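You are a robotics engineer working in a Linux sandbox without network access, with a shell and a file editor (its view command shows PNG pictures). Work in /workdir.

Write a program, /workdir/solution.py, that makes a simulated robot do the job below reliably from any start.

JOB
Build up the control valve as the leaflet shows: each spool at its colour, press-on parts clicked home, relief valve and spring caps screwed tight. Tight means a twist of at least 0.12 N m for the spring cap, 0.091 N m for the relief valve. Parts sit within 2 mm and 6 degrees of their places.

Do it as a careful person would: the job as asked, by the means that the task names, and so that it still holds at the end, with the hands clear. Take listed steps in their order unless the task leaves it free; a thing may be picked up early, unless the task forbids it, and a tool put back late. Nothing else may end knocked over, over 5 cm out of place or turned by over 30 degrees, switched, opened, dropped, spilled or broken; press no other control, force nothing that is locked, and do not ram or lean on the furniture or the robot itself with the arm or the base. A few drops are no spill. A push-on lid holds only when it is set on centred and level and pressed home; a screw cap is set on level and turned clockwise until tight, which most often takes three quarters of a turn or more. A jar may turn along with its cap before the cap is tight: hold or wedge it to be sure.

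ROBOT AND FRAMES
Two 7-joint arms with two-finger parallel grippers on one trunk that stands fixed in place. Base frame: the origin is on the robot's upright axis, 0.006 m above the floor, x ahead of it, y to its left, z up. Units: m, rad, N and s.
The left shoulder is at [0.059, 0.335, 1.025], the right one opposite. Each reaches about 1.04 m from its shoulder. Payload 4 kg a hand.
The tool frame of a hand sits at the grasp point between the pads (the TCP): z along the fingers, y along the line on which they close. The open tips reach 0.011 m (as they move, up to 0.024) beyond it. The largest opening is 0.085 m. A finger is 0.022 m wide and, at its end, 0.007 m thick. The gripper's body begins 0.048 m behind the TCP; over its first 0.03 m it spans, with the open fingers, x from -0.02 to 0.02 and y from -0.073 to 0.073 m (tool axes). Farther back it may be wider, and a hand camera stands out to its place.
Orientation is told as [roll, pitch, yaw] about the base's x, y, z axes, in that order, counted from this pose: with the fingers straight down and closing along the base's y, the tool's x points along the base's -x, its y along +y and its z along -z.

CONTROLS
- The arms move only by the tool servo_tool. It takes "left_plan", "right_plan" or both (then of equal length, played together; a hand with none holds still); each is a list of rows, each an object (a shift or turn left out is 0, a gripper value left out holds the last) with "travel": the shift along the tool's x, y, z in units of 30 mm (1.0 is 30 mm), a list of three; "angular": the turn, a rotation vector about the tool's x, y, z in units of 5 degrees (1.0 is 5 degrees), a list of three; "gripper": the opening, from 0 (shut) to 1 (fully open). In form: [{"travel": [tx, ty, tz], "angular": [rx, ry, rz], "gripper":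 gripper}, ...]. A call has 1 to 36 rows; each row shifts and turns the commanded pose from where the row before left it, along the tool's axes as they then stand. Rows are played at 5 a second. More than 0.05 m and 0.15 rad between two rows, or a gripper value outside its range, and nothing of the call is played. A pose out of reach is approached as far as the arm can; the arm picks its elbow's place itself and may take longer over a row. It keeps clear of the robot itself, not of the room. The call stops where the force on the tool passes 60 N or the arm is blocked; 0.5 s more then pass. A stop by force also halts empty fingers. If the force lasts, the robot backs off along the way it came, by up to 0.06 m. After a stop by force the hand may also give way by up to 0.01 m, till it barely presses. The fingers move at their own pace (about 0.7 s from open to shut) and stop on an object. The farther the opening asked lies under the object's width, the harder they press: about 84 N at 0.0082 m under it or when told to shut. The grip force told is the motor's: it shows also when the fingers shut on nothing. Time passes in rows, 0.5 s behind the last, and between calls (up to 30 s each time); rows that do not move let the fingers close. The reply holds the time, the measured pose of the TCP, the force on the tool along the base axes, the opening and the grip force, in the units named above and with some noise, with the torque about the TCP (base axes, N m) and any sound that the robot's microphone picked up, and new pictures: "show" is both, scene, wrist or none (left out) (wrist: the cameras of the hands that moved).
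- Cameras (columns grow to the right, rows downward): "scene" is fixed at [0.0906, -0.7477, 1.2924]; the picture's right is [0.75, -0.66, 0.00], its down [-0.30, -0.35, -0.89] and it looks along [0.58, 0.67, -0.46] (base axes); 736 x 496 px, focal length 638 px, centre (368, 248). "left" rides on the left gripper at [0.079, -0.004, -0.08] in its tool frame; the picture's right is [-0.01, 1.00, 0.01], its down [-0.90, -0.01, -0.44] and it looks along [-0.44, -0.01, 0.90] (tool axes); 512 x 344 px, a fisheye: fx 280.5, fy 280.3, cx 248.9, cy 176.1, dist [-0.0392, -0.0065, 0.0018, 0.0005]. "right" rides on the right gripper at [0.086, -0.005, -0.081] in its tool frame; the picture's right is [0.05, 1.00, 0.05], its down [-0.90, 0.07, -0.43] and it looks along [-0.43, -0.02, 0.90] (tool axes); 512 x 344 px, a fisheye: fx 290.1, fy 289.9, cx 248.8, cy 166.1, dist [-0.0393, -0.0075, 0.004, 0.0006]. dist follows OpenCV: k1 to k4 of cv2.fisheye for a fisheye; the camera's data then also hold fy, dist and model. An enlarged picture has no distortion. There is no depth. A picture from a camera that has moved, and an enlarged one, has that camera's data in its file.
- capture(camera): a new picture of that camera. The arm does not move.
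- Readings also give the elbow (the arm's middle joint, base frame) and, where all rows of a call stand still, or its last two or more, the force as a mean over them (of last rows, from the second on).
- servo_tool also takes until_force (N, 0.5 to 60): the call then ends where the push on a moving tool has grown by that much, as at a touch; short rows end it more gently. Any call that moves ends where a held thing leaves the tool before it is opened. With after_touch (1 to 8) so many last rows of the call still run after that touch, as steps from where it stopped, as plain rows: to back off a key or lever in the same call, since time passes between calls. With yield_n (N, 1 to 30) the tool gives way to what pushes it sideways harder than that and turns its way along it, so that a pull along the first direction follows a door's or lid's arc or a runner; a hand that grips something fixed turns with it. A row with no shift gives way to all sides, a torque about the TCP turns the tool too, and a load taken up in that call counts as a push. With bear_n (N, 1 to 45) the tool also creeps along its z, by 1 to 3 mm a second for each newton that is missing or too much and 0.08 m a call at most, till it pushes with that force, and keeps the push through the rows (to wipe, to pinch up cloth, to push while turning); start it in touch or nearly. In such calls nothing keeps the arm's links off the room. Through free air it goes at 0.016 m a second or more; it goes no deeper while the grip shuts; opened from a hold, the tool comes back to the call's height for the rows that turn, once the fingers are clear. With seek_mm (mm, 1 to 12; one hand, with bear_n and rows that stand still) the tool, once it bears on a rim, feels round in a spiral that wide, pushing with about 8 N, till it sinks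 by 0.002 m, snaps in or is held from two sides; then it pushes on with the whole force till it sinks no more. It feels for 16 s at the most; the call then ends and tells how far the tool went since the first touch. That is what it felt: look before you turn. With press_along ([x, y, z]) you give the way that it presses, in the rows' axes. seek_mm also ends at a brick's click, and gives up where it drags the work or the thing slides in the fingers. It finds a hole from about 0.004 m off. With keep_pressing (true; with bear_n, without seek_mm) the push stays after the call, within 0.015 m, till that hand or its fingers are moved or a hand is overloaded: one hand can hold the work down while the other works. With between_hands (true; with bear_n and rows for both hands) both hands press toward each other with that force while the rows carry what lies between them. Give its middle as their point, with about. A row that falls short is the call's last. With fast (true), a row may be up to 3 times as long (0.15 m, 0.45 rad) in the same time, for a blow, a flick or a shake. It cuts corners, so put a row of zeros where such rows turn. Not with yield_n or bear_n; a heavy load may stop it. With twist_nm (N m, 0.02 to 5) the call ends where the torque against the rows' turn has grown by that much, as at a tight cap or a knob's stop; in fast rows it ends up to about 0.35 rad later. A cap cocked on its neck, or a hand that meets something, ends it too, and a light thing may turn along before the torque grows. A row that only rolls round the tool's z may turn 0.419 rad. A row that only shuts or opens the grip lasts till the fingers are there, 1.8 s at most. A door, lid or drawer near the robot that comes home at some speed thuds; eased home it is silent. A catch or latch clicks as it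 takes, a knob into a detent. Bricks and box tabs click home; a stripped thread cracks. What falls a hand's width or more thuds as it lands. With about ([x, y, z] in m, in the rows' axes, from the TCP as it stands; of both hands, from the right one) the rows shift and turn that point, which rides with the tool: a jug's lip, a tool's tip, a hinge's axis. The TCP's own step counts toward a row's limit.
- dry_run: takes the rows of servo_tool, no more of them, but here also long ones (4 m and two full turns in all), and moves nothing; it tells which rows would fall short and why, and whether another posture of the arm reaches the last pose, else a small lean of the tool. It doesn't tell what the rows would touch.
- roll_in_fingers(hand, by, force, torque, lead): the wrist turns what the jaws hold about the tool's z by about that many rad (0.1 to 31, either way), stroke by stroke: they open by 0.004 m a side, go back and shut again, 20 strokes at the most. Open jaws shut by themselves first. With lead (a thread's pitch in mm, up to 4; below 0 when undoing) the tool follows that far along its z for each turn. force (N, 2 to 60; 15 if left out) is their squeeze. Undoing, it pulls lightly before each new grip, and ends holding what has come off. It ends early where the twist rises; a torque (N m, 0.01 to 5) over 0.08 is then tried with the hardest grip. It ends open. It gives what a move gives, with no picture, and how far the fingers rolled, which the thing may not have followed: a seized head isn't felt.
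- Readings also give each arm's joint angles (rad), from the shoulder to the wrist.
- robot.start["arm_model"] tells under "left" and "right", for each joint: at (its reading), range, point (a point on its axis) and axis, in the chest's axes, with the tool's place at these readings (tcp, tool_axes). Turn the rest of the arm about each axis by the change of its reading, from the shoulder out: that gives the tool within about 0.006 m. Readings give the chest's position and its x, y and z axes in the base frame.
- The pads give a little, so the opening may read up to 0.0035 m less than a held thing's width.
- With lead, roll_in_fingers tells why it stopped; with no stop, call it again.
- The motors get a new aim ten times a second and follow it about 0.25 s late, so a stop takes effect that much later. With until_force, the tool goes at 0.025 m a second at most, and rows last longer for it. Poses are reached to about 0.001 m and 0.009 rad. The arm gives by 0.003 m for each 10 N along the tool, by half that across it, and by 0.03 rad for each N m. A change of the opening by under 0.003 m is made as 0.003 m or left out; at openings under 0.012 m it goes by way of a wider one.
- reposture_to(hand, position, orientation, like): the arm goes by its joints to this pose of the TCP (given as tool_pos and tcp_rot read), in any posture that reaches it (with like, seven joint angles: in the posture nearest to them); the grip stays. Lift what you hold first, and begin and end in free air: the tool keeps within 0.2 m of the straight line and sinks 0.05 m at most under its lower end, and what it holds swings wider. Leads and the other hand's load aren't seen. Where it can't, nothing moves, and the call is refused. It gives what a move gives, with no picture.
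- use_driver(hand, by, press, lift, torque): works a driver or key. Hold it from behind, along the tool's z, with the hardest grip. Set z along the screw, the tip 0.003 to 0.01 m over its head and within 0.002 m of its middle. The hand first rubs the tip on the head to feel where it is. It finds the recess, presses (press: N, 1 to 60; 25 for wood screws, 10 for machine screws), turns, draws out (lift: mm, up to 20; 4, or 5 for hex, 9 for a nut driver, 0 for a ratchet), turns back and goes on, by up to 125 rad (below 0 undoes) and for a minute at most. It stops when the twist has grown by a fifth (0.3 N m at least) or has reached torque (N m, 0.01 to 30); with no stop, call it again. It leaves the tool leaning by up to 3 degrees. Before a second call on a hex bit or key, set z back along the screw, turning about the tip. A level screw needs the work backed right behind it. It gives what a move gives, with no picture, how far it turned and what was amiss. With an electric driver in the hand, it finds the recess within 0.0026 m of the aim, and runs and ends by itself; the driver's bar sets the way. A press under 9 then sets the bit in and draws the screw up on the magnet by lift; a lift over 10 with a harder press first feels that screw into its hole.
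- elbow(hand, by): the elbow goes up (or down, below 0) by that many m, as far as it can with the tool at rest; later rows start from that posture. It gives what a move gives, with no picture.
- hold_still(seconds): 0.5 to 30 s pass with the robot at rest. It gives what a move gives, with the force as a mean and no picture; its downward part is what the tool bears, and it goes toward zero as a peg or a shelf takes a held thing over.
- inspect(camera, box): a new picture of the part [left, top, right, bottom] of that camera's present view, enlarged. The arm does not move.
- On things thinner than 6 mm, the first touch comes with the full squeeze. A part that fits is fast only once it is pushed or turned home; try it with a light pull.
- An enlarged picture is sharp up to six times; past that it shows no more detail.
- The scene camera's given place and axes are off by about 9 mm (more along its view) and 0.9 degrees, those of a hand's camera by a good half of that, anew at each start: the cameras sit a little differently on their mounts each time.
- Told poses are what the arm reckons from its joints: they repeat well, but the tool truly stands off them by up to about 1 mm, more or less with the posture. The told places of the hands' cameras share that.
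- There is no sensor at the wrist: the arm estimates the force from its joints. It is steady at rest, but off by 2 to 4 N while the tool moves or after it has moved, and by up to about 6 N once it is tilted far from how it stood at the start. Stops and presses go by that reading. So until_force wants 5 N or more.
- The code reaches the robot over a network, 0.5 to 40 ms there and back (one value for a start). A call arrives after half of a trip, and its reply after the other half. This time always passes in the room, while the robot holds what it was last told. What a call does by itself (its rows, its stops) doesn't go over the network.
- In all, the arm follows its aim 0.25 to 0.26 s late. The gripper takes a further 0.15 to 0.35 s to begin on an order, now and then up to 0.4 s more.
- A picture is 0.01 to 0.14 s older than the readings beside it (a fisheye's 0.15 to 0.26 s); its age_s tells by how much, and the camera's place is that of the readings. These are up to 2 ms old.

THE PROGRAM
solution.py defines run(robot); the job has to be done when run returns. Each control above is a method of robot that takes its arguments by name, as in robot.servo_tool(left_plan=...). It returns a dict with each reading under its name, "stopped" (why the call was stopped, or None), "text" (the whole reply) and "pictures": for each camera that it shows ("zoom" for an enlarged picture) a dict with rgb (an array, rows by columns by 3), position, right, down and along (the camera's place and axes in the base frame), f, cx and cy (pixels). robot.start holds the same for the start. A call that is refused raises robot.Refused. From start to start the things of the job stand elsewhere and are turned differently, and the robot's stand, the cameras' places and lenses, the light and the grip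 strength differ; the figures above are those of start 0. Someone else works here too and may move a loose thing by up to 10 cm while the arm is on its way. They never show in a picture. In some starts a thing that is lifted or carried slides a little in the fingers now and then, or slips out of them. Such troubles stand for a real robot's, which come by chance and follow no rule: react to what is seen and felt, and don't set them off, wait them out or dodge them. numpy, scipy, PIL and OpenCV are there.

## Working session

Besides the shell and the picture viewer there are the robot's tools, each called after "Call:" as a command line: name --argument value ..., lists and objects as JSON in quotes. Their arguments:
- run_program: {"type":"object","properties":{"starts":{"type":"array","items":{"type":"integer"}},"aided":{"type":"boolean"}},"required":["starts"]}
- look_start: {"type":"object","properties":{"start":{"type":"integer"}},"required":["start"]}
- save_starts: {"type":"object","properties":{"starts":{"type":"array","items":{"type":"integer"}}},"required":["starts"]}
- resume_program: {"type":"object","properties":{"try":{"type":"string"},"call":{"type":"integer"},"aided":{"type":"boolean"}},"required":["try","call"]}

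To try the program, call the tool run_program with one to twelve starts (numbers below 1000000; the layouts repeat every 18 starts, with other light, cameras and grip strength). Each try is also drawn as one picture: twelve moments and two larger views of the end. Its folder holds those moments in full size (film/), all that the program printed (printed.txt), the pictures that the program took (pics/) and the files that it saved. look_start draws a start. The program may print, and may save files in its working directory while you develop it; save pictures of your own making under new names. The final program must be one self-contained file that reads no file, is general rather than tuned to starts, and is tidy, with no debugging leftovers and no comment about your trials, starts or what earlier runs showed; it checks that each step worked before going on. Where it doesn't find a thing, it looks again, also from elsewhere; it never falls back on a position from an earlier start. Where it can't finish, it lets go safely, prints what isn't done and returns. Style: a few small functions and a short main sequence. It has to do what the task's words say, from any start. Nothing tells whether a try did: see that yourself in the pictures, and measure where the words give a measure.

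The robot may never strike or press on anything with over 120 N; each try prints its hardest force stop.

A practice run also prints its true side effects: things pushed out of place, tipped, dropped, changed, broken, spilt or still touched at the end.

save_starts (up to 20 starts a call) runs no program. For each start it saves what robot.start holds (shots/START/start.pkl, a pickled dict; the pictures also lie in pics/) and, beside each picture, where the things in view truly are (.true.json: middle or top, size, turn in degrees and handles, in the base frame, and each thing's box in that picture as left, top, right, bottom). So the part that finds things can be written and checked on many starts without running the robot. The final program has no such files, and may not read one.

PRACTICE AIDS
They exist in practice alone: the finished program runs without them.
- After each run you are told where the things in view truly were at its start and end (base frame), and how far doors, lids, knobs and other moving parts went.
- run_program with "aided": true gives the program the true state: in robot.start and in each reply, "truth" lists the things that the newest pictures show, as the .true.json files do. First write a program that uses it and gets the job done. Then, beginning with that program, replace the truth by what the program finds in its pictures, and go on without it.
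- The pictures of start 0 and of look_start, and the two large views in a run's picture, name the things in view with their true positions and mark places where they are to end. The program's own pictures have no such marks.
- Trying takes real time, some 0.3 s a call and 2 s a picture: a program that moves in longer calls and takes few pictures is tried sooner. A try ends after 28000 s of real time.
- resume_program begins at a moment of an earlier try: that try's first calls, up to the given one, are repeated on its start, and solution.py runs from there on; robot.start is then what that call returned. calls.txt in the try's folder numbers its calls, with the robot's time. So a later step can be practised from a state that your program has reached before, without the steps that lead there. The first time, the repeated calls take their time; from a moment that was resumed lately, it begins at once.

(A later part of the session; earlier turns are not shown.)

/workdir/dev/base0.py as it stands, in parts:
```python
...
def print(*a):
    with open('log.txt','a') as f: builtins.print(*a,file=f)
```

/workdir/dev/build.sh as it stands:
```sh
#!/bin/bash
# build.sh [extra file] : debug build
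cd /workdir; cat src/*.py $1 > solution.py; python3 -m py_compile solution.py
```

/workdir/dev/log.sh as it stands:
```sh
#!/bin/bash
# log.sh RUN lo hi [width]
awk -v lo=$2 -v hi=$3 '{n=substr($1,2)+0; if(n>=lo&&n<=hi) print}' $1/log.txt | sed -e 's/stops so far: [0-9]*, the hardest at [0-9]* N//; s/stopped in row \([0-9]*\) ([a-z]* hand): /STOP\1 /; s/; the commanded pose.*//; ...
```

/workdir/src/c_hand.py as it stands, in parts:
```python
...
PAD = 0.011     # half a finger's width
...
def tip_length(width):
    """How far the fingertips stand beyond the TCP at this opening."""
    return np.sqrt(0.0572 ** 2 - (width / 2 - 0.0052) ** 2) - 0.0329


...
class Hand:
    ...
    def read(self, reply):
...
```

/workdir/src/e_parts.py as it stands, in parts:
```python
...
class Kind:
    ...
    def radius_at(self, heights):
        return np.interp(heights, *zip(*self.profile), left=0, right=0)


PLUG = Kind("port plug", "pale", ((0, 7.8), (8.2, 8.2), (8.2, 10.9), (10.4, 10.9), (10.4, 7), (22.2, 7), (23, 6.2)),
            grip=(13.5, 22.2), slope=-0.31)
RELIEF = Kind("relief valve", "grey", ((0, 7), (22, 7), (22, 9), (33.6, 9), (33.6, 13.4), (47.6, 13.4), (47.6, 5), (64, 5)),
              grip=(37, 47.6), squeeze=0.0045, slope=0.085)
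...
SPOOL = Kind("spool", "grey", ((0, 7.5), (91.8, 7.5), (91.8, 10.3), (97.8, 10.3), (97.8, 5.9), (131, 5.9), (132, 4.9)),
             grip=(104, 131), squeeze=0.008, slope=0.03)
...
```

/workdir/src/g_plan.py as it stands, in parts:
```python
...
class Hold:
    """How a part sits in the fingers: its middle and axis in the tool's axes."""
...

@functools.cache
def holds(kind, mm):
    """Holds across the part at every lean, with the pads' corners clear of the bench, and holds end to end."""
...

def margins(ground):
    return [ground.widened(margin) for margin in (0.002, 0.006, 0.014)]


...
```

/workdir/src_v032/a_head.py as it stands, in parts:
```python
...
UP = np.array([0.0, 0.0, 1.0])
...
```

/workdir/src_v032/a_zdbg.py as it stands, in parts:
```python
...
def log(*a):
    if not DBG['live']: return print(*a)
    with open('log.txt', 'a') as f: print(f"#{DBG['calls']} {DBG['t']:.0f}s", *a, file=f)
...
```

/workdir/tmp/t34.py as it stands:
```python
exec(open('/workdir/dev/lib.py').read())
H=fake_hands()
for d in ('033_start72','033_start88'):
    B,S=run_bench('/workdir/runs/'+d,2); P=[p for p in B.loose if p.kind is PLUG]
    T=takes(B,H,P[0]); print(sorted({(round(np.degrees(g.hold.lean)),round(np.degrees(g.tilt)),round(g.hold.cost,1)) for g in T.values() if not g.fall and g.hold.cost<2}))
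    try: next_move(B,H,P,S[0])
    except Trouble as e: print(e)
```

Call:
run_program --starts '[72,88,75,81]' --aided true

```text
start 72: the program ran to its end; ended at 712 s after 293 calls; force stops 0; side effects: none; picture: runs/034_start72/film.png
truly, at the start (base frame, m): red-collared spool middle [0.706, 0.294, 0.799], turned -15.0 degrees; centring spring middle [0.739, 0.437, 0.746], turned -70.0 degrees; yellow-collared spool middle [0.713, 0.248, 0.799], turned 125.0 degrees; centring spring middle [0.493, -0.138, 0.746], turned -48.0 degrees; blue-collared spool middle [0.699, 0.339, 0.799], turned -85.0 degrees; centring spring middle [0.465, 0.14, 0.746], turned -126.0 degrees; port plug middle [0.641, 0.121, 0.745], turned 74.0 degrees; port plug middle [0.592, -0.326, 0.745], turned -153.0 degrees; relief valve middle [0.72, 0.202, 0.803], turned 56.0 degrees; tamper cap middle [0.496, -0.232, 0.744], turned 143.0 degrees; spool seal middle [0.579, -0.419, 0.739], turned 175.0 degrees; spool seal middle [0.58, 0.002, 0.739], turned 6.0 degrees; spool seal middle [0.537, 0.305, 0.739], turned -39.0 degrees; spring retainer middle [0.551, 0.088, 0.74], turned -62.0 degrees; spring retainer middle [0.491, 0.001, 0.74], turned 93.0 degrees; spring cap middle [0.749, -0.23, 0.751], turned -41.0 degrees
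truly, at the end (base frame, m): red-collared spool middle [0.706, 0.294, 0.799], turned -15.0 degrees; centring spring middle [0.739, 0.437, 0.746], turned -70.0 degrees; yellow-collared spool middle [0.713, 0.248, 0.799], turned 125.0 degrees; centring spring middle [0.493, -0.138, 0.746], turned -48.0 degrees; blue-collared spool middle [0.699, 0.339, 0.799], turned -85.0 degrees; centring spring middle [0.465, 0.14, 0.746], turned -126.0 degrees; port plug middle [0.635, -0.107, 0.835], turned -2.0 degrees; port plug middle [0.493, 0.079, 0.743], turned -150.0 degrees; relief valve middle [0.72, 0.202, 0.803], turned 56.0 degrees; tamper cap middle [0.496, -0.232, 0.744], turned 143.0 degrees; spool seal middle [0.579, -0.419, 0.739], turned 175.0 degrees; spool seal middle [0.58, 0.002, 0.739], turned 6.0 degrees; spool seal middle [0.537, 0.305, 0.739], turned -39.0 degrees; spring retainer middle [0.551, 0.088, 0.74], turned -62.0 degrees; spring retainer middle [0.491, 0.001, 0.74], turned 93.0 degrees; spring cap middle [0.749, -0.23, 0.751], turned -41.0 degrees
port plug: TEST let go
port plug: the fingers did not close on it
port plug: the fingers did not close on it
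port plug: the fingers did not close on it
port plug: the fingers did not close on it
port plug: the fingers did not close on it
port plug: the fingers did not close on it
Stopped: the port plug could not be fitted. Not done: port plug, relief valve, tamper cap, seal, seal, seal, blue spool, yellow spool, red spool, spring, spring, spring, retainer, retainer, retainer, spring cap, spring cap, spring cap.

start 88: the program ran to its end; ended at 730 s after 308 calls; force stops 0; side effects: none; picture: runs/034_start88/film.png
truly, at the start (base frame, m): blue-collared spool middle [0.686, 0.253, 0.809], turned -177.0 degrees; centring spring middle [0.534, -0.24, 0.754], turned 162.0 degrees; yellow-collared spool middle [0.681, 0.157, 0.809], turned -18.0 degrees; centring spring middle [0.509, 0.062, 0.754], turned 162.0 degrees; red-collared spool middle [0.683, 0.205, 0.809], turned 166.0 degrees; centring spring middle [0.555, 0.326, 0.754], turned 69.0 degrees; port plug middle [0.62, -0.314, 0.753], turned 15.0 degrees; port plug middle [0.436, -0.466, 0.753], turned -164.0 degrees; relief valve middle [0.679, 0.109, 0.813], turned -44.0 degrees; tamper cap middle [0.558, -0.029, 0.752], turned 152.0 degrees; spool seal middle [0.623, -0.386, 0.747], turned -139.0 degrees; spool seal middle [0.684, -0.216, 0.747], turned -115.0 degrees; spool seal middle [0.723, -0.287, 0.747], turned -122.0 degrees; spring retainer middle [0.482, 0.185, 0.748], turned -107.0 degrees; spring retainer middle [0.533, 0.147, 0.748], turned 69.0 degrees; spring retainer middle [0.496, -0.296, 0.748], turned 145.0 degrees
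truly, at the end (base frame, m): blue-collared spool middle [0.686, 0.253, 0.809], turned -177.0 degrees; centring spring middle [0.534, -0.24, 0.754], turned 162.0 degrees; yellow-collared spool middle [0.681, 0.157, 0.809], turned -18.0 degrees; centring spring middle [0.509, 0.062, 0.754], turned 162.0 degrees; red-collared spool middle [0.683, 0.205, 0.809], turned 166.0 degrees; centring spring middle [0.555, 0.326, 0.754], turned 69.0 degrees; port plug middle [0.483, 0.108, 0.751], turned 34.0 degrees; port plug middle [0.599, -0.163, 0.846], turned 137.0 degrees; relief valve middle [0.679, 0.109, 0.813], turned -44.0 degrees; tamper cap middle [0.558, -0.029, 0.752], turned 152.0 degrees; spool seal middle [0.623, -0.386, 0.747], turned -139.0 degrees; spool seal middle [0.684, -0.216, 0.747], turned -115.0 degrees; spool seal middle [0.723, -0.287, 0.747], turned -122.0 degrees; spring retainer middle [0.482, 0.185, 0.748], turned -107.0 degrees; spring retainer middle [0.533, 0.147, 0.748], turned 69.0 degrees; spring retainer middle [0.496, -0.296, 0.748], turned 145.0 degrees
port plug: TEST let go
port plug: the fingers did not close on it
port plug: it slipped out of the fingers
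port plug: the fingers did not close on it
port plug: the fingers did not close on it
port plug: the fingers did not close on it
port plug: the fingers did not close on it
Stopped: the port plug could not be fitted. Not done: port plug, relief valve, tamper cap, seal, seal, seal, red spool, yellow spool, blue spool, spring, spring, spring, retainer, retainer, retainer, spring cap, spring cap, spring cap.

start 75: the program ran to its end; ended at 740 s after 306 calls; force stops 0; side effects: none; picture: runs/034_start75/film.png
truly, at the start (base frame, m): red-collared spool middle [0.733, 0.252, 0.821], turned 69.0 degrees; centring spring middle [0.637, 0.116, 0.763], turned 59.0 degrees; yellow-collared spool middle [0.758, 0.153, 0.821], turned -116.0 degrees; centring spring middle [0.536, -0.006, 0.763], turned 34.0 degrees; blue-collared spool middle [0.745, 0.202, 0.821], turned 150.0 degrees; centring spring middle [0.544, -0.418, 0.763], turned -175.0 degrees; port plug middle [0.543, -0.216, 0.761], turned -70.0 degrees; port plug middle [0.553, -0.081, 0.761], turned 37.0 degrees; relief valve middle [0.771, 0.104, 0.825], turned -35.0 degrees; tamper cap middle [0.558, -0.281, 0.76], turned 114.0 degrees; spool seal middle [0.726, -0.038, 0.755], turned -91.0 degrees; spool seal middle [0.75, -0.073, 0.755], turned 128.0 degrees; spool seal middle [0.567, 0.196, 0.755], turned 60.0 degrees; spring retainer middle [0.527, -0.158, 0.756], turned 130.0 degrees; spring retainer middle [0.502, 0.26, 0.756], turned 29.0 degrees; spring cap middle [0.737, -0.27, 0.781], turned -135.0 degrees
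truly, at the end (base frame, m): red-collared spool middle [0.733, 0.252, 0.821], turned 69.0 degrees; centring spring middle [0.637, 0.116, 0.763], turned 59.0 degrees; yellow-collared spool middle [0.758, 0.153, 0.821], turned -116.0 degrees; centring spring middle [0.536, -0.006, 0.763], turned 34.0 degrees; blue-collared spool middle [0.745, 0.202, 0.821], turned 150.0 degrees; centring spring middle [0.544, -0.418, 0.763], turned -175.0 degrees; port plug middle [0.509, -0.089, 0.76], turned -171.0 degrees; port plug middle [0.616, -0.154, 0.86], turned 22.0 degrees; relief valve middle [0.771, 0.104, 0.825], turned -35.0 degrees; tamper cap middle [0.558, -0.281, 0.76], turned 114.0 degrees; spool seal middle [0.726, -0.038, 0.755], turned -91.0 degrees; spool seal middle [0.75, -0.073, 0.755], turned 128.0 degrees; spool seal middle [0.567, 0.196, 0.755], turned 60.0 degrees; spring retainer middle [0.527, -0.158, 0.756], turned 130.0 degrees; spring retainer middle [0.502, 0.26, 0.756], turned 29.0 degrees; spring retainer middle [0.733, -0.204, 0.756], turned -62.0 degrees
port plug: TEST let go
port plug: the fingers did not close on it
port plug: the fingers did not close on it
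port plug: the fingers did not close on it
port plug: the fingers did not close on it
port plug: the fingers did not close on it
port plug: the fingers did not close on it
Stopped: the port plug could not be fitted. Not done: port plug, relief valve, tamper cap, seal, seal, seal, blue spool, yellow spool, red spool, spring, spring, spring, retainer, retainer, retainer, spring cap, spring cap, spring cap.

start 81: the program ran to its end; ended at 729 s after 310 calls; force stops 0; side effects: none; picture: runs/034_start81/film.png
truly, at the start (base frame, m): blue-collared spool middle [0.707, 0.202, 0.817], turned 79.0 degrees; centring spring middle [0.65, 0.369, 0.762], turned 19.0 degrees; yellow-collared spool middle [0.708, 0.154, 0.817], turned 47.0 degrees; centring spring middle [0.547, 0.252, 0.762], turned -120.0 degrees; red-collared spool middle [0.705, 0.25, 0.817], turned -24.0 degrees; centring spring middle [0.394, -0.162, 0.762], turned -22.0 degrees; port plug middle [0.62, -0.278, 0.76], turned 158.0 degrees; port plug middle [0.48, 0.213, 0.76], turned 5.0 degrees; relief valve middle [0.709, 0.106, 0.82], turned 85.0 degrees; tamper cap middle [0.477, 0.014, 0.759], turned 87.0 degrees; spool seal middle [0.465, -0.058, 0.754], turned 171.0 degrees; spool seal middle [0.582, -0.417, 0.754], turned 133.0 degrees; spool seal middle [0.451, 0.072, 0.754], turned -31.0 degrees; spring retainer middle [0.448, 0.175, 0.755], turned -160.0 degrees; spring retainer middle [0.538, 0.108, 0.755], turned -124.0 degrees; spring retainer middle [0.539, -0.209, 0.755], turned -165.0 degrees
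truly, at the end (base frame, m): blue-collared spool middle [0.707, 0.202, 0.817], turned 79.0 degrees; centring spring middle [0.65, 0.369, 0.762], turned 19.0 degrees; yellow-collared spool middle [0.708, 0.154, 0.817], turned 47.0 degrees; centring spring middle [0.547, 0.252, 0.762], turned -120.0 degrees; red-collared spool middle [0.705, 0.25, 0.817], turned -24.0 degrees; centring spring middle [0.394, -0.162, 0.762], turned -22.0 degrees; port plug middle [0.568, -0.057, 0.854], turned 98.0 degrees; port plug middle [0.541, 0.361, 0.759], turned 75.0 degrees; relief valve middle [0.709, 0.106, 0.82], turned 85.0 degrees; tamper cap middle [0.477, 0.014, 0.759], turned 87.0 degrees; spool seal middle [0.465, -0.058, 0.754], turned 171.0 degrees; spool seal middle [0.582, -0.417, 0.754], turned 133.0 degrees; spool seal middle [0.451, 0.072, 0.754], turned -31.0 degrees; spring retainer middle [0.448, 0.175, 0.755], turned -160.0 degrees; spring retainer middle [0.538, 0.108, 0.755], turned -124.0 degrees; spring retainer middle [0.539, -0.209, 0.755], turned -165.0 degrees
port plug: TEST let go
port plug: the fingers did not close on it
port plug: the fingers did not close on it
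port plug: it slipped out of the fingers
port plug: the fingers did not close on it
port plug: the fingers did not close on it
port plug: the fingers did not close on it
Stopped: the port plug could not be fitted. Not done: port plug, relief valve, tamper cap, seal, seal, seal, red spool, yellow spool, blue spool, spring, spring, spring, retainer, retainer, retainer, spring cap, spring cap, spring cap.
```

```bash
cd /workdir && cat > tmp/t36.py <<'E'
import glob,re,sys
for d in sys.argv[2:]:
    print('##',d)
    for l in open(d+'/log.txt'):
        l=re.sub(r'\s+',' ',l)
        if '=====' in l: on=sys.argv[1] in l
        if ' MOVE ' in l: mv=re.search(r'lean \S+ hc \S+',l)[0]+' tilts '+','.join(re.findall(r'tilt (\S+)',l))
        if 'move aside' in l: mv='aside'
        if '[lower' in l: lo=re.search(r'F=\[[^]]*\]',l)[0]+('STOP' if 'stopped' in l else '')
        if '[gripped' in l and on: print(l.split()[0],mv,lo,re.search(r'gripped \S+ off \[[^]]*\]',l)[0],re.search(r'F=\[[^]]*\]',l)[0],re.search(r'w=\S+ gf=\S+',l)[0])
        if 'in hand' in l and on: print('     ',l[l.index('s ')+2:][:7],l[l.index("',")+2:] if "'," in l else '')
        if 'set down' in l and on: print('     ',l)
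E
python3 tmp/t36.py plug runs/034_start72 runs/034_start75 runs/034_start81 runs/032_start75 | cut -c1-170
```

```text
## runs/034_start72
#63 lean 10 hc 0.0 tilts 10,10 F=[ 0.6 -0.2 2.6] gripped 0.0129 off [ 0.5444 -0. 0.1138] F=[ 0.6 -0.1 2.7] w=0.0127 gf=17.6
      gripped  [0.592, -0.326, 0.745], [0.734, 0.756], 0, -153.0) [ 0.5927 -0.3267 0.7454] 
#96 lean 10 hc 0.0 tilts 10,10 F=[ 0.4 -0.6 2.2] gripped 0.0129 off [ 0.3555 0. -0.4462] F=[ 0.4 -0.5 2.4] w=0.0127 gf=17.0
      gripped  [0.641, 0.121, 0.745], [0.734, 0.756], 0, 74.0) [0.6407 0.1209 0.7456] 
      carried  [0.635, -0.107, 0.855], [0.845, 0.866], 0, -1.0) [ 0.6343 -0.1069 0.8561] 
      #104 229s set down -0.3 True 
#118 lean -110 hc 0.0 tilts -2,-2 F=[2. 0.7 3.2] gripped 0.0149 off [-0.0406 0. 0.3638] F=[1.9 0.6 3.1] w=0.0197 gf=31.4
#147 lean -110 hc 0.0 tilts -2,-2 F=[-0.8 1.3 2.3] gripped 0.0149 off [-0.1915 -0. -0.6787] F=[-0.7 1.5 2.4] w=0.0197 gf=43.9
#176 aside F=[-0.1 -0.9 0.1] gripped 0.0149 off [ 0.47 0. -0.5207] F=[-0.2 -0.9 0. ] w=0.0157 gf=18.9
      gripped  [0.567, -0.258, 0.744], [0.728, 0.761], 106, -120.0) [ 0.5702 -0.2613 0.744 ] 
      carried  [0.49, 0.077, 0.758], [0.742, 0.775], 106, -147.0) [0.4919 0.0734 0.7581] 
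      #182 422s set down -1.0 True 
#194 lean 65 hc 1.1 tilts -43,65 F=[-0.6 0.4 0.9] gripped 0.0129 off [-0.0726 -0. -0.1515] F=[-0.2 0.5 0. ] w=0.0167 gf=27.7
#224 lean 65 hc 1.1 tilts -43,65 F=[-3.9 2.1 1.3] gripped 0.0129 off [-0.668 0. -0.0749] F=[-3.7 2.3 1.9] w=0.0184 gf=29.2
#253 aside F=[-0.1 -1.2 0.5] gripped 0.0149 off [-0.2342 0. -0.3516] F=[ 0.6 -0.1 -0.1] w=0.0184 gf=44.2
#283 lean 65 hc 1.1 tilts -43,65 F=[-2.8 2. 1.5] gripped 0.0129 off [-0.7417 0. -1.3661] F=[-3.1 2.2 1.2] w=0.0189 gf=34.3
## runs/034_start75
#63 lean 10 hc 0.0 tilts 10,10 F=[ 0.9 -2. 0.4] gripped 0.0142 off [0.5682 0. 0.4776] F=[ 0.8 -2. 0.3] w=0.014 gf=14.7
      gripped  [0.543, -0.216, 0.761], [0.75, 0.773], 0, -70.0) [ 0.5433 -0.2155 0.7614] 
#97 lean 10 hc 0.0 tilts 10,10 F=[ 0.1 -1.7 0. ] gripped 0.0142 off [-0.6094 0. -0.0426] F=[ 0.1 -1.6 0. ] w=0.014 gf=14.1
      gripped  [0.553, -0.081, 0.761], [0.75, 0.773], 0, 37.0) [ 0.5526 -0.0808 0.7613] 
      carried  [0.616, -0.154, 0.881], [0.869, 0.893], 0, 22.0) [ 0.6161 -0.154 0.881 ] 
      #103 230s set down 0.1 True 
#117 lean 105 hc 0.0 tilts -3,-3 F=[-0.7 -1.8 -0.6] gripped 0.0163 off [-0.2399 -0. -0.9555] F=[-0.5 -1.8 -0.5] w=0.0164 gf=19.2
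      gripped  [0.506, -0.259, 0.76], [0.741, 0.778], 108, -139.0) [ 0.5056 -0.2585 0.7603] 
      carried  [0.498, -0.233, 0.773], [0.755, 0.792], 107, -156.0) [ 0.4979 -0.2321 0.7742] 
      #123 275s set down 0.5 True 
#131 lean 65 hc 1.2 tilts -43,65 F=[ 0.3 -2. 0.8] gripped 0.0142 off [-0.0055 -0. -0.5669] F=[-0.2 -2.9 0.1] w=0.0189 gf=42.2
#162 lean 65 hc 1.2 tilts -43,65 F=[ 0.3 -2.7 0.6] gripped 0.0142 off [-0.7345 -0. 0.0428] F=[ 0.2 -2.2 0.1] w=0.0185 gf=34.4
#191 aside F=[ 1.2 -0.8 0. ] gripped 0.0163 off [0.1924 0. 0.3235] F=[ 0.5 -0.9 -1. ] w=0.0204 gf=39.0
#221 lean 65 hc 1.2 tilts -43,65 F=[ 1. -2.8 1.1] gripped 0.0142 off [ 0.4279 -0. -0.1616] F=[ 0.3 -2.5 1.4] w=0.0185 gf=34.0
#251 aside F=[ 0.8 -1.1 0.8] gripped 0.0163 off [-0.4324 0. -0.226 ] F=[ 0.4 0. -0.1] w=0.0164 gf=19.3
      gripped  [0.495, -0.24, 0.763], [0.747, 0.779], 92, 177.0) [ 0.495 -0.2332 0.76 ] 
      carried  [0.51, -0.087, 0.778], [0.762, 0.794], 92, 179.0) [ 0.5097 -0.0801 0.7749] 
      #257 615s set down -2.7 True 
#265 lean 65 hc 1.2 tilts -43,65 F=[ 1.8 -2.6 0.8] gripped 0.0142 off [-0.5128 -0. -0.1587] F=[ 1.8 -2.5 0.8] w=0.0185 gf=34.9
#296 lean 65 hc 1.2 tilts -43,65 F=[ 1.6 -3.3 -0.3] gripped 0.0142 off [ 0.7648 0. -0.1514] F=[ 2. -3.7 0.2] w=0.0192 gf=50.1
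## runs/034_start81
#64 lean 15 hc 0.0 tilts 15,15 F=[2.2 1.1 3.3] gripped 0.0134 off [-0.02 -0. -0.0076] F=[2.2 1. 3.2] w=0.0133 gf=35.3
      gripped  [0.48, 0.213, 0.76], [0.749, 0.771], 0, 5.0) [0.4797 0.2133 0.7603] 
#99 lean 15 hc 0.0 tilts 15,15 F=[3.5 0. 5.4] gripped 0.0134 off [ 0.6209 0. -0.1477] F=[3.2 0.3 5. ] w=0.0133 gf=34.0
      gripped  [0.62, -0.277, 0.76], [0.749, 0.771], 0, 158.0) [ 0.6197 -0.2766 0.7604] 
      carried  [0.567, -0.057, 0.873], [0.862, 0.884], 0, 98.0) [ 0.5671 -0.0569 0.8734] 
      #105 225s set down 0.7 True 
#120 lean 105 hc 0.0 tilts -3,-3 F=[ 1.5 -1.3 3.7] gripped 0.0155 off [-0.1776 0. 1.3218] F=[ 1.9 -0.5 4.5] w=0.0148 gf=16.9
      gripped  [0.538, -0.291, 0.759], [0.743, 0.775], 106, -48.0) [ 0.5365 -0.2918 0.7588] 
      carried  [0.531, -0.317, 0.775], [0.759, 0.791], 106, -50.0) [ 0.5298 -0.3181 0.7752] 
      #126 271s set down -0.0 True 
#134 lean 65 hc 1.1 tilts -43,65 F=[ 1.5 -0.1 5.2] gripped 0.0134 off [-0.8282 0. -0.2174] F=[ 3.1 -0.4 4.3] w=0.0169 gf=95.0
#164 lean 65 hc 1.1 tilts -43,65 F=[ 1.2 -0.7 4.1] gripped 0.0134 off [-0.4008 -0. -0.2395] F=[ 1.2 -0.4 4.1] w=0.0177 gf=94.3
#193 aside F=[3.1 1.1 4.5] gripped 0.0155 off [-0.2138 0. 0.074 ] F=[1.9 1.3 6.4] w=0.0148 gf=26.8
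      gripped  [0.534, -0.316, 0.759], [0.741, 0.776], 108, -51.0) [ 0.5334 -0.3165 0.7597] 
#224 lean -105 hc 0.0 tilts 3,3 F=[-0.4 -0.3 -0.4] gripped 0.0155 off [ 0.4506 0. -1.1158] F=[-0.4 -0.3 -0.1] w=0.0164 gf=76.2
      gripped  [0.518, -0.122, 0.759], [0.745, 0.773], 108, 82.0) [ 0.5167 -0.1272 0.7589] 
      carried  [0.541, 0.361, 0.774], [0.76, 0.788], 108, 113.0) [0.5427 0.3555 0.7741] 
      #230 533s set down -0.9 True 
#238 lean 65 hc 1.1 tilts -43,65 F=[-2. -0.5 -1.5] gripped 0.0134 off [-0.374 0. -0.2779] F=[-2.3 -0.4 -0.6] w=0.0187 gf=69.7
#268 aside F=[-0.6 -1. -0.3] gripped 0.0155 off [-0.1995 -0. -0.3711] F=[-0.5 -1.1 -0.4] w=0.02 gf=94.6
#300 lean 65 hc 1.1 tilts -43,65 F=[-0.7 -1.7 -0.4] gripped 0.0134 off [-0.3579 -0. -0.0072] F=[-0.4 -1.8 -0.5] w=0.0177 gf=94.3
## runs/032_start75
#60 lean 10 hc 0.0 tilts 10,10 F=[-0.7 -1.1 0.8] gripped 0.0142 off [ 0.6702 -0. 0.0485] F=[-0.7 -1.2 0.9] w=0.014 gf=14.3
      gripped  [0.544, -0.217, 0.761], [0.75, 0.773], 0, -70.0) [ 0.5437 -0.216 0.7613] 
#91 lean 10 hc 0.0 tilts 10,10 F=[ 0.6 -2. 1.1] gripped 0.0142 off [-0.6085 -0. -0.5932] F=[ 0.3 -1.4 -0.4] w=0.014 gf=15.2
      gripped  [0.553, -0.081, 0.761], [0.75, 0.773], 0, 37.0) [ 0.5528 -0.081 0.7621] 
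      carried  [0.616, -0.154, 0.88], [0.868, 0.891], 0, 22.0) [ 0.6163 -0.1539 0.8804] 
      #97 206s set down 1.9 True 
#111 lean 60 hc 0.0 tilts -30,60 F=[ 0.7 -0.2 1. ] gripped 0.0142 off [-0.0742 0. -0.0209] F=[-0.5 0.4 2.3] w=0.0112 gf=0.0
#138 lean 90 hc 0.0 tilts 0,0 F=[ 0.6 -0.6 0.9] gripped 0.0142 off [-0.0517 0. -0.472 ] F=[ 0.5 -0.6 1. ] w=0.014 gf=15.0
      gripped  [0.499, -0.204, 0.76], [0.743, 0.776], 108, 32.0) [ 0.4995 -0.202 0.7608] 
      carried  [0.498, -0.232, 0.775], [0.758, 0.791], 108, 53.0) [ 0.4975 -0.23 0.7759] 
      #144 320s set down 0.1 True 
#154 lean -30 hc 0.6 tilts 60,-30 F=[-0.7 -2. 1. ] gripped 0.0142 off [-1.1064 -0. -0.2444] F=[-0.6 -1.8 0.8] w=0.0137 gf=14.7
      gripped  [0.498, -0.232, 0.76], [0.744, 0.776], 108, 60.0) [ 0.498 -0.2315 0.7607] 
      carried  [0.626, -0.036, 0.88], [0.866, 0.895], 18, -154.0) [ 0.6249 -0.0367 0.8814] 
      #162 376s set down 0.9 True 
```

```bash
cd /workdir && python3 - <<'E'
s=open('/workdir/src/g_plan.py').read()
a=s.index('@functools.cache\ndef holds'); b=s.index('def margins')
s=s[:a]+'''def holds_across(kind, mm, axis, lean):
    """Holds across the part's nearer end: with the pads centred, and shifted so that their corners clear the bench."""
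    (low, high), length, radius = np.array(kind.grip) * mm, kind.length * mm, kind.radius * mm
    way, (sine, _, cosine) = 1 if axis[2] < 0.01 else -1, abs(axis)

    def width_from(height):
        return 2 * mm * kind.radius_at((length / 2 + way * (np.arange(height, high, 0.0005) - length / 2)) / mm).max()

    width = width_from((low + high) / 2)
    outward = np.array([np.copysign(cosine, way * axis[0]), 0, sine])
    centred = min(0.008, (high - low) / 2) * sine + PAD * cosine
    if sine < 0.2:
        shifted = centred + np.array([-0.007, -0.005, 0.005, 0.007])
    else:
        shifted = np.clip([radius - 0.0025, radius - 0.0055], 0.004, centred)
    for beyond in {centred, *shifted}:
        spare = 2 * PAD * cosine - beyond
        corner = min(low, high - 0.005 - (spare * sine / cosine if spare > 0 else -spare * cosine / sine))
        if width_from(corner + max(spare - 0.7 * radius, 0) * sine / cosine - 0.0015) < width + 0.002:
            middle = outward * (PAD * cosine - beyond) + way * axis * (length / 2 - corner - PAD * sine)
            yield Hold(middle + tip_length(width) * UP, axis, lean, width, 200 * abs(centred - beyond))


@functools.cache
def holds(kind, mm):
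    """Holds at every lean: across the part, and for turning it, end to end or on a plug's flange."""
    length, radius, found = kind.length * mm, kind.radius * mm, []
    for lean in np.radians(np.arange(-175, 181, 5)):
        axis = np.array([np.sin(lean), 0, -np.cos(lean)])
        found += holds_across(kind, mm, axis, lean)
        if kind is PLUG:
            middle = (tip_length(2 * radius) - 0.0035) * UP + 2.2 * mm * axis
            found += [Hold(middle + [x, 0, 0], axis, lean, 2 * radius, 2 + 100 * abs(x)) for x in np.arange(-2, 3) * 0.003]
        elif kind not in (SPOOL, RELIEF):
            middle = (tip_length(length) - radius / 3) * UP
            found += [Hold(middle, np.array([0, side, 0]), lean, length, 2.0) for side in (-1, 1)]
    return found


'''+s[b:]
open('/workdir/src/g_plan.py','w').write(s)
E
sed -i 's/print(sorted(.*$//' tmp/t34.py; python3 tmp/t34.py; bash dev/build.sh tmp/x_drop.py
```

```text
no hand can take it there
MOVE port plug right cost 24.3 lean 110 hc 2.0 | [ 0.507 -0.186  0.752] ax [ 0.4 -0.9 -0.3] yaw 1.98 tilt 2 c 2.9 fall 0 open 16 | [ 0.498 -0.096  0.752] ax [-0.7  0.7 -0.3] yaw 5.50 tilt 2 c 21.4 fall 0 open 16
```

Call:
run_program --starts '[72,88,75]' --aided true

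```text
start 72: the program ran to its end; ended at 1721 s after 732 calls; force stops 0; side effects: none; picture: runs/035_start72/film.png
truly, at the start (base frame, m): red-collared spool middle [0.706, 0.294, 0.799], turned -15.0 degrees; centring spring middle [0.739, 0.437, 0.746], turned -70.0 degrees; yellow-collared spool middle [0.713, 0.248, 0.799], turned 125.0 degrees; centring spring middle [0.493, -0.138, 0.746], turned -48.0 degrees; blue-collared spool middle [0.699, 0.339, 0.799], turned -85.0 degrees; centring spring middle [0.465, 0.14, 0.746], turned -126.0 degrees; port plug middle [0.641, 0.121, 0.745], turned 74.0 degrees; port plug middle [0.592, -0.326, 0.745], turned -153.0 degrees; relief valve middle [0.72, 0.202, 0.803], turned 56.0 degrees; tamper cap middle [0.496, -0.232, 0.744], turned 143.0 degrees; spool seal middle [0.579, -0.419, 0.739], turned 175.0 degrees; spool seal middle [0.58, 0.002, 0.739], turned 6.0 degrees; spool seal middle [0.537, 0.305, 0.739], turned -39.0 degrees; spring retainer middle [0.551, 0.088, 0.74], turned -62.0 degrees; spring retainer middle [0.491, 0.001, 0.74], turned 93.0 degrees; spring cap middle [0.749, -0.23, 0.751], turned -41.0 degrees
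truly, at the end (base frame, m): red-collared spool middle [0.66, -0.025, 0.817], turned -15.0 degrees; centring spring middle [0.66, -0.025, 0.858], turned -86.0 degrees; yellow-collared spool middle [0.664, -0.078, 0.817], turned 140.0 degrees; centring spring middle [0.667, -0.132, 0.858], turned -50.0 degrees; blue-collared spool middle [0.667, -0.132, 0.817], turned -67.0 degrees; centring spring middle [0.664, -0.078, 0.858], turned -155.0 degrees; port plug middle [0.628, 0.0, 0.835], turned 103.0 degrees; port plug middle [0.635, -0.107, 0.835], turned 129.0 degrees; relief valve middle [0.656, 0.029, 0.83], turned -49.0 degrees; tamper cap middle [0.656, 0.029, 0.854], turned 98.0 degrees; spool seal middle [0.667, -0.132, 0.836], turned -1.0 degrees; spool seal middle [0.66, -0.025, 0.836], turned -38.0 degrees; spool seal middle [0.664, -0.078, 0.836], turned 52.0 degrees; spring retainer middle [0.66, -0.025, 0.876], turned -122.0 degrees; spring retainer middle [0.667, -0.132, 0.876], turned 93.0 degrees; spring cap middle [0.667, -0.132, 0.86], turned -85.0 degrees
port plug: TEST let go
seal: TEST let go
blue spool: it does not go in
The valve is built up.

start 88: the program ran to its end; ended at 1614 s after 704 calls; force stops 0; side effects: none; picture: runs/035_start88/film.png
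truly, at the start (base frame, m): blue-collared spool middle [0.686, 0.253, 0.809], turned -177.0 degrees; centring spring middle [0.534, -0.24, 0.754], turned 162.0 degrees; yellow-collared spool middle [0.681, 0.157, 0.809], turned -18.0 degrees; centring spring middle [0.509, 0.062, 0.754], turned 162.0 degrees; red-collared spool middle [0.683, 0.205, 0.809], turned 166.0 degrees; centring spring middle [0.555, 0.326, 0.754], turned 69.0 degrees; port plug middle [0.62, -0.314, 0.753], turned 15.0 degrees; port plug middle [0.436, -0.466, 0.753], turned -164.0 degrees; relief valve middle [0.679, 0.109, 0.813], turned -44.0 degrees; tamper cap middle [0.558, -0.029, 0.752], turned 152.0 degrees; spool seal middle [0.623, -0.386, 0.747], turned -139.0 degrees; spool seal middle [0.684, -0.216, 0.747], turned -115.0 degrees; spool seal middle [0.723, -0.287, 0.747], turned -122.0 degrees; spring retainer middle [0.482, 0.185, 0.748], turned -107.0 degrees; spring retainer middle [0.533, 0.147, 0.748], turned 69.0 degrees; spring retainer middle [0.496, -0.296, 0.748], turned 145.0 degrees
truly, at the end (base frame, m): blue-collared spool middle [0.635, -0.081, 0.828], turned -176.0 degrees; centring spring middle [0.632, -0.136, 0.871], turned 161.0 degrees; yellow-collared spool middle [0.632, -0.136, 0.828], turned -19.0 degrees; centring spring middle [0.629, -0.192, 0.871], turned 146.0 degrees; red-collared spool middle [0.63, -0.192, 0.828], turned -179.0 degrees; centring spring middle [0.635, -0.081, 0.871], turned 100.0 degrees; port plug middle [0.604, -0.051, 0.846], turned -86.0 degrees; port plug middle [0.599, -0.163, 0.846], turned 137.0 degrees; relief valve middle [0.638, -0.025, 0.841], turned -141.0 degrees; tamper cap middle [0.638, -0.025,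 0.866], turned 121.0 degrees; spool seal middle [0.629, -0.192, 0.848], turned -144.0 degrees; spring retainer middle [0.632, -0.136, 0.889], turned -107.0 degrees; spring retainer middle [0.635, -0.081, 0.889], turned 54.0 degrees; spring retainer middle [0.63, -0.192, 0.889], turned 146.0 degrees; spring cap middle [0.635, -0.081, 0.873], turned 111.0 degrees; spring cap middle [0.629, -0.192, 0.873], turned -53.0 degrees
port plug: TEST let go
relief valve: the left arm was stopped on its way
The valve is built up.

start 75: the program ran to its end; ended at 1601 s after 703 calls; force stops 0; side effects: none; picture: runs/035_start75/film.png
truly, at the start (base frame, m): red-collared spool middle [0.733, 0.252, 0.821], turned 69.0 degrees; centring spring middle [0.637, 0.116, 0.763], turned 59.0 degrees; yellow-collared spool middle [0.758, 0.153, 0.821], turned -116.0 degrees; centring spring middle [0.536, -0.006, 0.763], turned 34.0 degrees; blue-collared spool middle [0.745, 0.202, 0.821], turned 150.0 degrees; centring spring middle [0.544, -0.418, 0.763], turned -175.0 degrees; port plug middle [0.543, -0.216, 0.761], turned -70.0 degrees; port plug middle [0.553, -0.081, 0.761], turned 37.0 degrees; relief valve middle [0.771, 0.104, 0.825], turned -35.0 degrees; tamper cap middle [0.558, -0.281, 0.76], turned 114.0 degrees; spool seal middle [0.726, -0.038, 0.755], turned -91.0 degrees; spool seal middle [0.75, -0.073, 0.755], turned 128.0 degrees; spool seal middle [0.567, 0.196, 0.755], turned 60.0 degrees; spring retainer middle [0.527, -0.158, 0.756], turned 130.0 degrees; spring retainer middle [0.502, 0.26, 0.756], turned 29.0 degrees; spring cap middle [0.737, -0.27, 0.781], turned -135.0 degrees
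truly, at the end (base frame, m): red-collared spool middle [0.656, -0.068, 0.84], turned 53.0 degrees; centring spring middle [0.656, -0.069, 0.886], turned 55.0 degrees; yellow-collared spool middle [0.652, -0.127, 0.84], turned -130.0 degrees; centring spring middle [0.653, -0.127, 0.886], turned 35.0 degrees; blue-collared spool middle [0.648, -0.186, 0.84], turned 135.0 degrees; centring spring middle [0.647, -0.186, 0.886], turned -176.0 degrees; port plug middle [0.626, -0.036, 0.86], turned 171.0 degrees; port plug middle [0.616, -0.154, 0.86], turned 21.0 degrees; relief valve middle [0.661, -0.01, 0.854], turned 124.0 degrees; tamper cap middle [0.661, -0.01, 0.881], turned 114.0 degrees; spool seal middle [0.648, -0.186, 0.861], turned 26.0 degrees; spring retainer middle [0.648, -0.186, 0.905], turned 100.0 degrees; spring retainer middle [0.652, -0.127, 0.905], turned 29.0 degrees; spring cap middle [0.652, -0.127, 0.887], turned 94.0 degrees; spring cap middle [0.657, -0.068, 0.887], turned -53.0 degrees; spring cap middle [0.648, -0.186, 0.887], turned 64.0 degrees
port plug: TEST let go
relief valve: TEST let go
spring cap: the fingers did not close on it
The valve is built up.
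```

```bash
cd /workdir && python3 dev/sum2.py runs/035_* | cut -c1-220; python3 tmp/t36.py plug runs/035_start72 | tail -13 | cut -c1-130; for s in 72 88 75; do n=$(grep TROUBLE runs/035_start$s/log.txt | grep -v TEST | head -1 | cut -d' ' -f1 | tr -d '#'); echo "## $s"; bash dev/log.sh runs/035_start$s $((n-12)) $((n+1)) 250 | grep -v 'identify\|turn\]' | tail -13; done
```

```text
## 035_start72 
  !!#68 port plug TEST let go: T22.2(0.53/3) 
  !!#225 seal TEST let go: <#317 move aside retainer True> SEEK(spoo#345) spoo#348:d85.4 
  !!#348 blue spool it does not go in: SEEK(spoo#354) SEEK(spri#434) SEEK(reta#496) T22.2(0.58/1) T22.3(1.01/3) T22.3(0.66/3) V19[(14, '-0.3!'), (16, '-0.6!'), (18, '-0.6!')]  END 1720s
## 035_start75 
  !!#69 port plug TEST let go: plug#103:d3.2 
  !!#162 relief valve TEST let go: T22.2(0.44/3) T22.3(0.77/2) T21.8(0.60/10) 
  !!#600 spring cap the fingers did not close on it: T22.2(0.46/3) V19[(15, '0.1!'), (17, '-0.6!'), (18, '-0.6!')]  END 1601s
## 035_start88 
  !!#69 port plug TEST let go: 
  !!#169 relief valve the left arm was stopped on its way: SEEK(valv#213) T21.9(0.38/6) T21.9(0.88/2) T21.9(1.05/2) T21.5(0.81/9) V16  END 1614s
## runs/035_start72
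#63 lean 10 hc 0.0 tilts 10,10 F=[ 1.9 -0.5 2. ] gripped 0.0129 off [ 0.3466 0. -0.5183] F=[ 1.2 -0.4 3.1] w=0.0127 gf=17.2
      gripped  [0.592, -0.326, 0.745], [0.734, 0.756], 0, -153.0) [ 0.5922 -0.3262 0.7467] 
#98 lean 10 hc 0.0 tilts 10,10 F=[-0.1 -0.6 0.7] gripped 0.0129 off [ 0.6578 -0. -0.267 ] F=[-0.1 -0.6 0.8] w=0.0127 gf=18.5
      gripped  [0.599, -0.281, 0.745], [0.734, 0.756], 0, -155.0) [ 0.5998 -0.2815 0.7457] 
      carried  [0.635, -0.108, 0.855], [0.844, 0.866], 1, 129.0) [ 0.6352 -0.1075 0.8559] 
      #104 229s set down 0.1 True 
#120 lean 5 hc 0.0 tilts 5,5 F=[ 0.6 -1.4 -0.3] gripped 0.0129 off [ 0.0923 0. -1.0162] F=[ 0.9 -0.7 -0.1] w=0.0127 gf=17.0
      gripped  [0.643, 0.122, 0.745], [0.734, 0.756], 0, 73.0) [0.6439 0.1211 0.7459] 
      carried  [0.628, 0.001, 0.853], [0.842, 0.864], 0, 103.0) [0.6298 0.0009 0.854 ] 
      #126 273s set down 2.0 True 
## 72
#339 742s gripped in hand [0.3414 0.1767 0.0919] 0.27 w 0.0111 ('blue-collared spool', [0.698, 0.339, 0.799], [0.738, 0.861], 1, -85.0) [0.6991 0.3391 0.7999]
#340 747s elbow -0.001 left [0.646, 1.065, 0.14, 0.241, -0.171, 1.576, 0.168]
#342 749s carried in hand [0.8543 -0.706 0.2304] 0.33 w 0.0111 ('blue-collared spool', [0.666, -0.131, 0.914], [0.853, 0.975], 0, -85.0) [0.6679 -0.1313 0.9149]
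#343 750s foot off [0.3833 -0.1073 -98.7592]
#344 752s [lower 0.8687] l p=[0.6656 -0.1264 0.9639] a=[2.358 -0.188 -0.189] F=[2. -1. -0.8] Tz=-0.09 w=0.0111 gf=29.1 STOP6 force
#345 769s [seek 8] l p=[0.6647 -0.1271 0.9632] a=[2.334 -0.19 -0.195] F=[3.5 -0.6 6.1] Tz=-0.2 w=0.0108 gf=28.6 went: [-0.0006, -0.0006, -0.0007]
#346 770s [lower 0.8687] l p=[0.6636 -0.1273 0.9635] a=[2.353 -0.185 -0.2 ] F=[2.2 -1.3 0.3] Tz=-0.18 w=0.0108 gf=29.3 STOP3 force
#347 787s [seek 15] l p=[0.6634 -0.127 0.9629] a=[2.339 -0.197 -0.193] F=[2.9 -1.4 6. ] Tz=-0.02 w=0.0111 gf=29.3 went: [-0.0003, 0.0, -0.0005]
#348 788s [lower 0.8687] l p=[0.6625 -0.127 0.9631] a=[2.347 -0.189 -0.194] F=[2.8 -1.4 -0.3] Tz=-0.02 w=0.0111 gf=29.2 STOP3 force
#348 788s set down 85.4 True
#348 788s TROUBLE blue spool it does not go in
#349 792s [follow miss 9.9] l p=[0.6885 0.3435 1.0126] a=[2.369 -0.182 -0.172] F=[1. -1.4 -1.6] Tz=-0.26 w=0.0111 gf=29.0
#349 792s elbow -0.001 left [-0.103, 0.689, 0.04, 0.998, -0.234, 1.312, 0.949]
## 88
#158 376s MOVE relief valve left cost 0.6 lean 5 hc 0.0 | [0.679 0.108 0.813] ax [0. 0. 1.] yaw 1.83 tilt 5 c 0.2 fall 0 open 16 | [0.637 -0.026 0.846] ax [0. 0. 1.] yaw 3.14 tilt 5 c 0.4 fall 0 open 16
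#159 382s elbow 0.051 right [-1.162, 0.274, -0.555, 1.553, 0.141, 1.354, 2.133]
#161 388s elbow -0.129 left [3.063, -1.124, 1.953, 0.885, 0.944, 1.515, 0.592]
#162 389s [RAISED -0.129 [-1.5624 -0.2346 0.8264] [3.063, -1.124, 1.953, 0.885, 0.944, 1.515, 0.592]] l p=[0.6764 0.1096 0.9135] a=[1.827 -0.081 -0.021] F=[-1.3 -0.1 1.5] Tz=0.11 w=0.042 gf=0.0 left hand out of reach, approached as far as the arm can
#164 390s slot 0.24 0.43 [0.0017 -0.0041] [-0.0004 -0.0003]
#164 390s seen [-0.375 -0.25 0. ] [0. 0. 1.] ('relief valve', [0.679, 0.109, 0.813], [0.782, 0.844], 0, -44.0)
#164 390s MOVE relief valve left cost 0.5 lean 5 hc 0.0 | [0.678 0.108 0.813] ax [0. 0. 1.] yaw 1.83 tilt 5 c 0.2 fall 0 open 16 | [0.637 -0.026 0.846] ax [0. 0. 1.] yaw 3.14 tilt 5 c 0.4 fall 0 open 16
#166 395s [lower 0.8425] l p=[0.6769 0.109 0.8423] a=[1.827 -0.082 -0.019] F=[0.9 -0.4 1.9] Tz=0.02 w=0.042 gf=0.1
#167 397s [gripped 0.0257 off [-0.2397 -0. -0.2456]] l p=[0.6774 0.1095 0.8437] a=[1.834 -0.083 -0.027] F=[0.4 -0.4 3. ] Tz=0.01 w=0.0276 gf=44.3
#168 397s gripped in hand [1.6603 0.0613 0.1446] 0.34 w 0.0276 ('relief valve', [0.679, 0.109, 0.813], [0.782, 0.844], 1, -44.0) [0.6779 0.1082 0.8145]
#169 398s [follow miss 417.2] l p=[0.6777 0.1115 0.9507] a=[1.841 -0.094 -0.021] F=[0.4 -1. -0.5] Tz=-0.03 w=0.0276 gf=44.7 left hand out of reach, approached as far as the arm can: row 5 (row 5: joint 1 at its end (1 is at the shoulder); short by 0.
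#169 398s TROUBLE relief valve the left arm was stopped on its way
#170 400s elbow -0.149 left [3.032, -1.225, 1.73, 0.92, 1.168, 1.58, 0.511]
## 75
#589 1340s [RAISED 0.025 [-0.1574 0.2593 0.02 ] [0.175, 0.784, -0.152, 0.937, 0.105, 1.431, 2.056]] r p=[0.6471 -0.1854 0.9699] a=[5.496 0.001 0.004] F=[0.9 -1.1 -0.7] Tz=0.23 w=0.0 gf=40.0 right hand out of reach, approached as far as the arm can: r
#591 1343s [lower 0.9367] r p=[0.6474 -0.1852 0.9424] a=[5.496 0.001 0.004] F=[0.5 -1.9 0.9] Tz=0.2 w=0.0 gf=40.2 STOP5 force
#592 1344s felt -0.3 clicked True
#592 1344s ===== spring cap
#592 1344s MOVE spring cap right cost 7.4 lean 50 hc 0.0 | [0.64 -0.378 0.768] ax [-0.7 0.7 0. ] yaw 5.44 tilt -40 c 1.4 fall 0 open 16 | [0.66 -0.42 0.781] ax [0. 0. 1.] yaw 4.19 tilt 50 c 5.9 fall 0 open 16
#593 1351s elbow 0.009 right [0.087, 0.538, -0.017, 1.518, 0.382, 0.901, 1.988]
#595 1353s seen [-0.125 -0.5 0. ] [-0.6569 0.754 0. ] ('blue-collared spool', [0.648, -0.186, 0.84], [0.773, 0.907], 0, 135.0)
#595 1353s MOVE spring cap right cost 7.3 lean 50 hc 0.0 | [0.64 -0.378 0.768] ax [-0.7 0.8 0. ] yaw 5.43 tilt -40 c 1.4 fall 0 open 16 | [0.66 -0.42 0.781] ax [0. 0. 1.] yaw 4.19 tilt 50 c 5.9 fall 0 open 16
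#596 1359s elbow -0.106 right [0.637, 0.815, 0.572, 1.859, 0.75, 0.321, 1.311]
#598 1363s [lower 0.7797] r p=[0.6254 -0.3621 0.7797] a=[5.428 -0.526 -0.456] F=[1.8 -0.6 -0.2] Tz=0.16 w=0.0532 gf=0.1
#599 1364s [gripped 0.0373 off [0.4929 -0. -0.4302]] r p=[0.6254 -0.3622 0.7795] a=[5.428 -0.526 -0.456] F=[2.1 -1. 0. ] Tz=0.18 w=0.0293 gf=0.1
#600 1365s TROUBLE spring cap the fingers did not close on it
#601 1369s elbow -0.016 right [-0.513, 0.229, 0.288, 1.574, -0.068, 1.344, 2.351]
```

```bash
cd /workdir && python3 tmp/t36.py plug runs/035_start75 runs/035_start88 | grep -v '^ *gripped' | cut -c1-130; grep -c 'seek 8' runs/028*/log.txt runs/03[2-5]*/log.txt | awk -F: '{s+=$2; n++} END {print s, n}'; grep -h 'does not go in' runs/028*/log.txt runs/03[2-5]*/log.txt; grep -n 'unfold' src/*.py
```

```text
## runs/035_start75
#63 lean 10 hc 0.0 tilts 10,10 F=[ 0.2 -0.9 0.9] gripped 0.0142 off [-0.0959 0. 0.5444] F=[-0.1 -1.2 0.2] w=0.014 gf=14.4
#97 lean 10 hc 0.0 tilts 10,10 F=[-0.2 -0.7 0.5] gripped 0.0142 off [-0.4077 -0. 0.1751] F=[-0.4 -0.8 0.6] w=0.014 gf=15.2
      carried  [0.616, -0.154, 0.881], [0.87, 0.893], 0, 22.0) [ 0.6153 -0.1542 0.8816] 
      #103 235s set down 3.2 True 
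#118 lean 65 hc 2.3 tilts -43,65 F=[ 0.2 -1.4 0. ] gripped 0.0221 off [-0.1959 0. -0.6508] F=[ 0.3 -1.4 0.2] w=0.022 gf=18.8
      carried  [0.541, 0.098, 0.788], [0.776, 0.799], 0, -172.0) [0.5402 0.0981 0.7876] 
      #125 298s set down -1.8 True 
#132 lean 0 hc 0.0 tilts 0,0 F=[ 0.6 -0.3 0.6] gripped 0.0142 off [-0.0186 0. -0.2101] F=[ 0.4 -1. 0.3] w=0.014 gf=14.6
      carried  [0.625, -0.037, 0.881], [0.869, 0.892], 0, 171.0) [ 0.6246 -0.0367 0.881 ] 
      #138 321s set down 0.3 True 
## runs/035_start88
#63 lean 10 hc 0.0 tilts 10,10 F=[ 0.2 -0.1 -1.2] gripped 0.0134 off [0.0785 0. 0.5302] F=[ 0.1 -0.1 -1.1] w=0.0136 gf=19.2
#97 lean 10 hc 0.0 tilts 10,10 F=[0.4 0. 0.7] gripped 0.0134 off [0.57 0. 0.5078] F=[0.4 0. 0.6] w=0.0136 gf=21.7
      carried  [0.598, -0.163, 0.867], [0.856, 0.878], 0, 137.0) [ 0.5982 -0.1621 0.8672] 
      #103 225s set down -0.7 True 
#116 lean 125 hc 2.0 tilts 17,17 F=[ 1.4 -0.9 1.7] gripped 0.0209 off [ 0.6323 -0. -0.253 ] F=[ 1.3 -0.9 1.7] w=0.0208 gf=22.2
      carried  [0.573, 0.234, 0.766], [0.749, 0.783], 107, 154.0) [0.5723 0.2321 0.7666] 
      #122 284s set down -0.0 True 
#130 lean 65 hc 2.3 tilts -43,65 F=[0.5 0.6 1.1] gripped 0.0209 off [-0.104 -0. -0.3757] F=[0.6 0.8 1.3] w=0.0208 gf=17.0
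      carried  [0.499, -0.095, 0.778], [0.767, 0.79], 0, -4.0) [ 0.4978 -0.0959 0.7788] 
      #136 332s set down -1.6 True 
#147 lean 0 hc 0.0 tilts 0,0 F=[ 1.3 -1. 2.2] gripped 0.0134 off [-0.1236 -0. -0.3533] F=[ 1.2 -1. 2.2] w=0.0132 gf=19.3
      carried  [0.604, -0.052, 0.866], [0.855, 0.878], 0, -86.0) [ 0.6042 -0.0518 0.8668] 
      #153 369s set down -0.6 True 
17 35
#348 788s TROUBLE blue spool it does not go in
src/c_hand.py:144:    def unfold(self):
src/j_work.py:40:            hand.unfold()
src/j_work.py:297:            hand.unfold()
```

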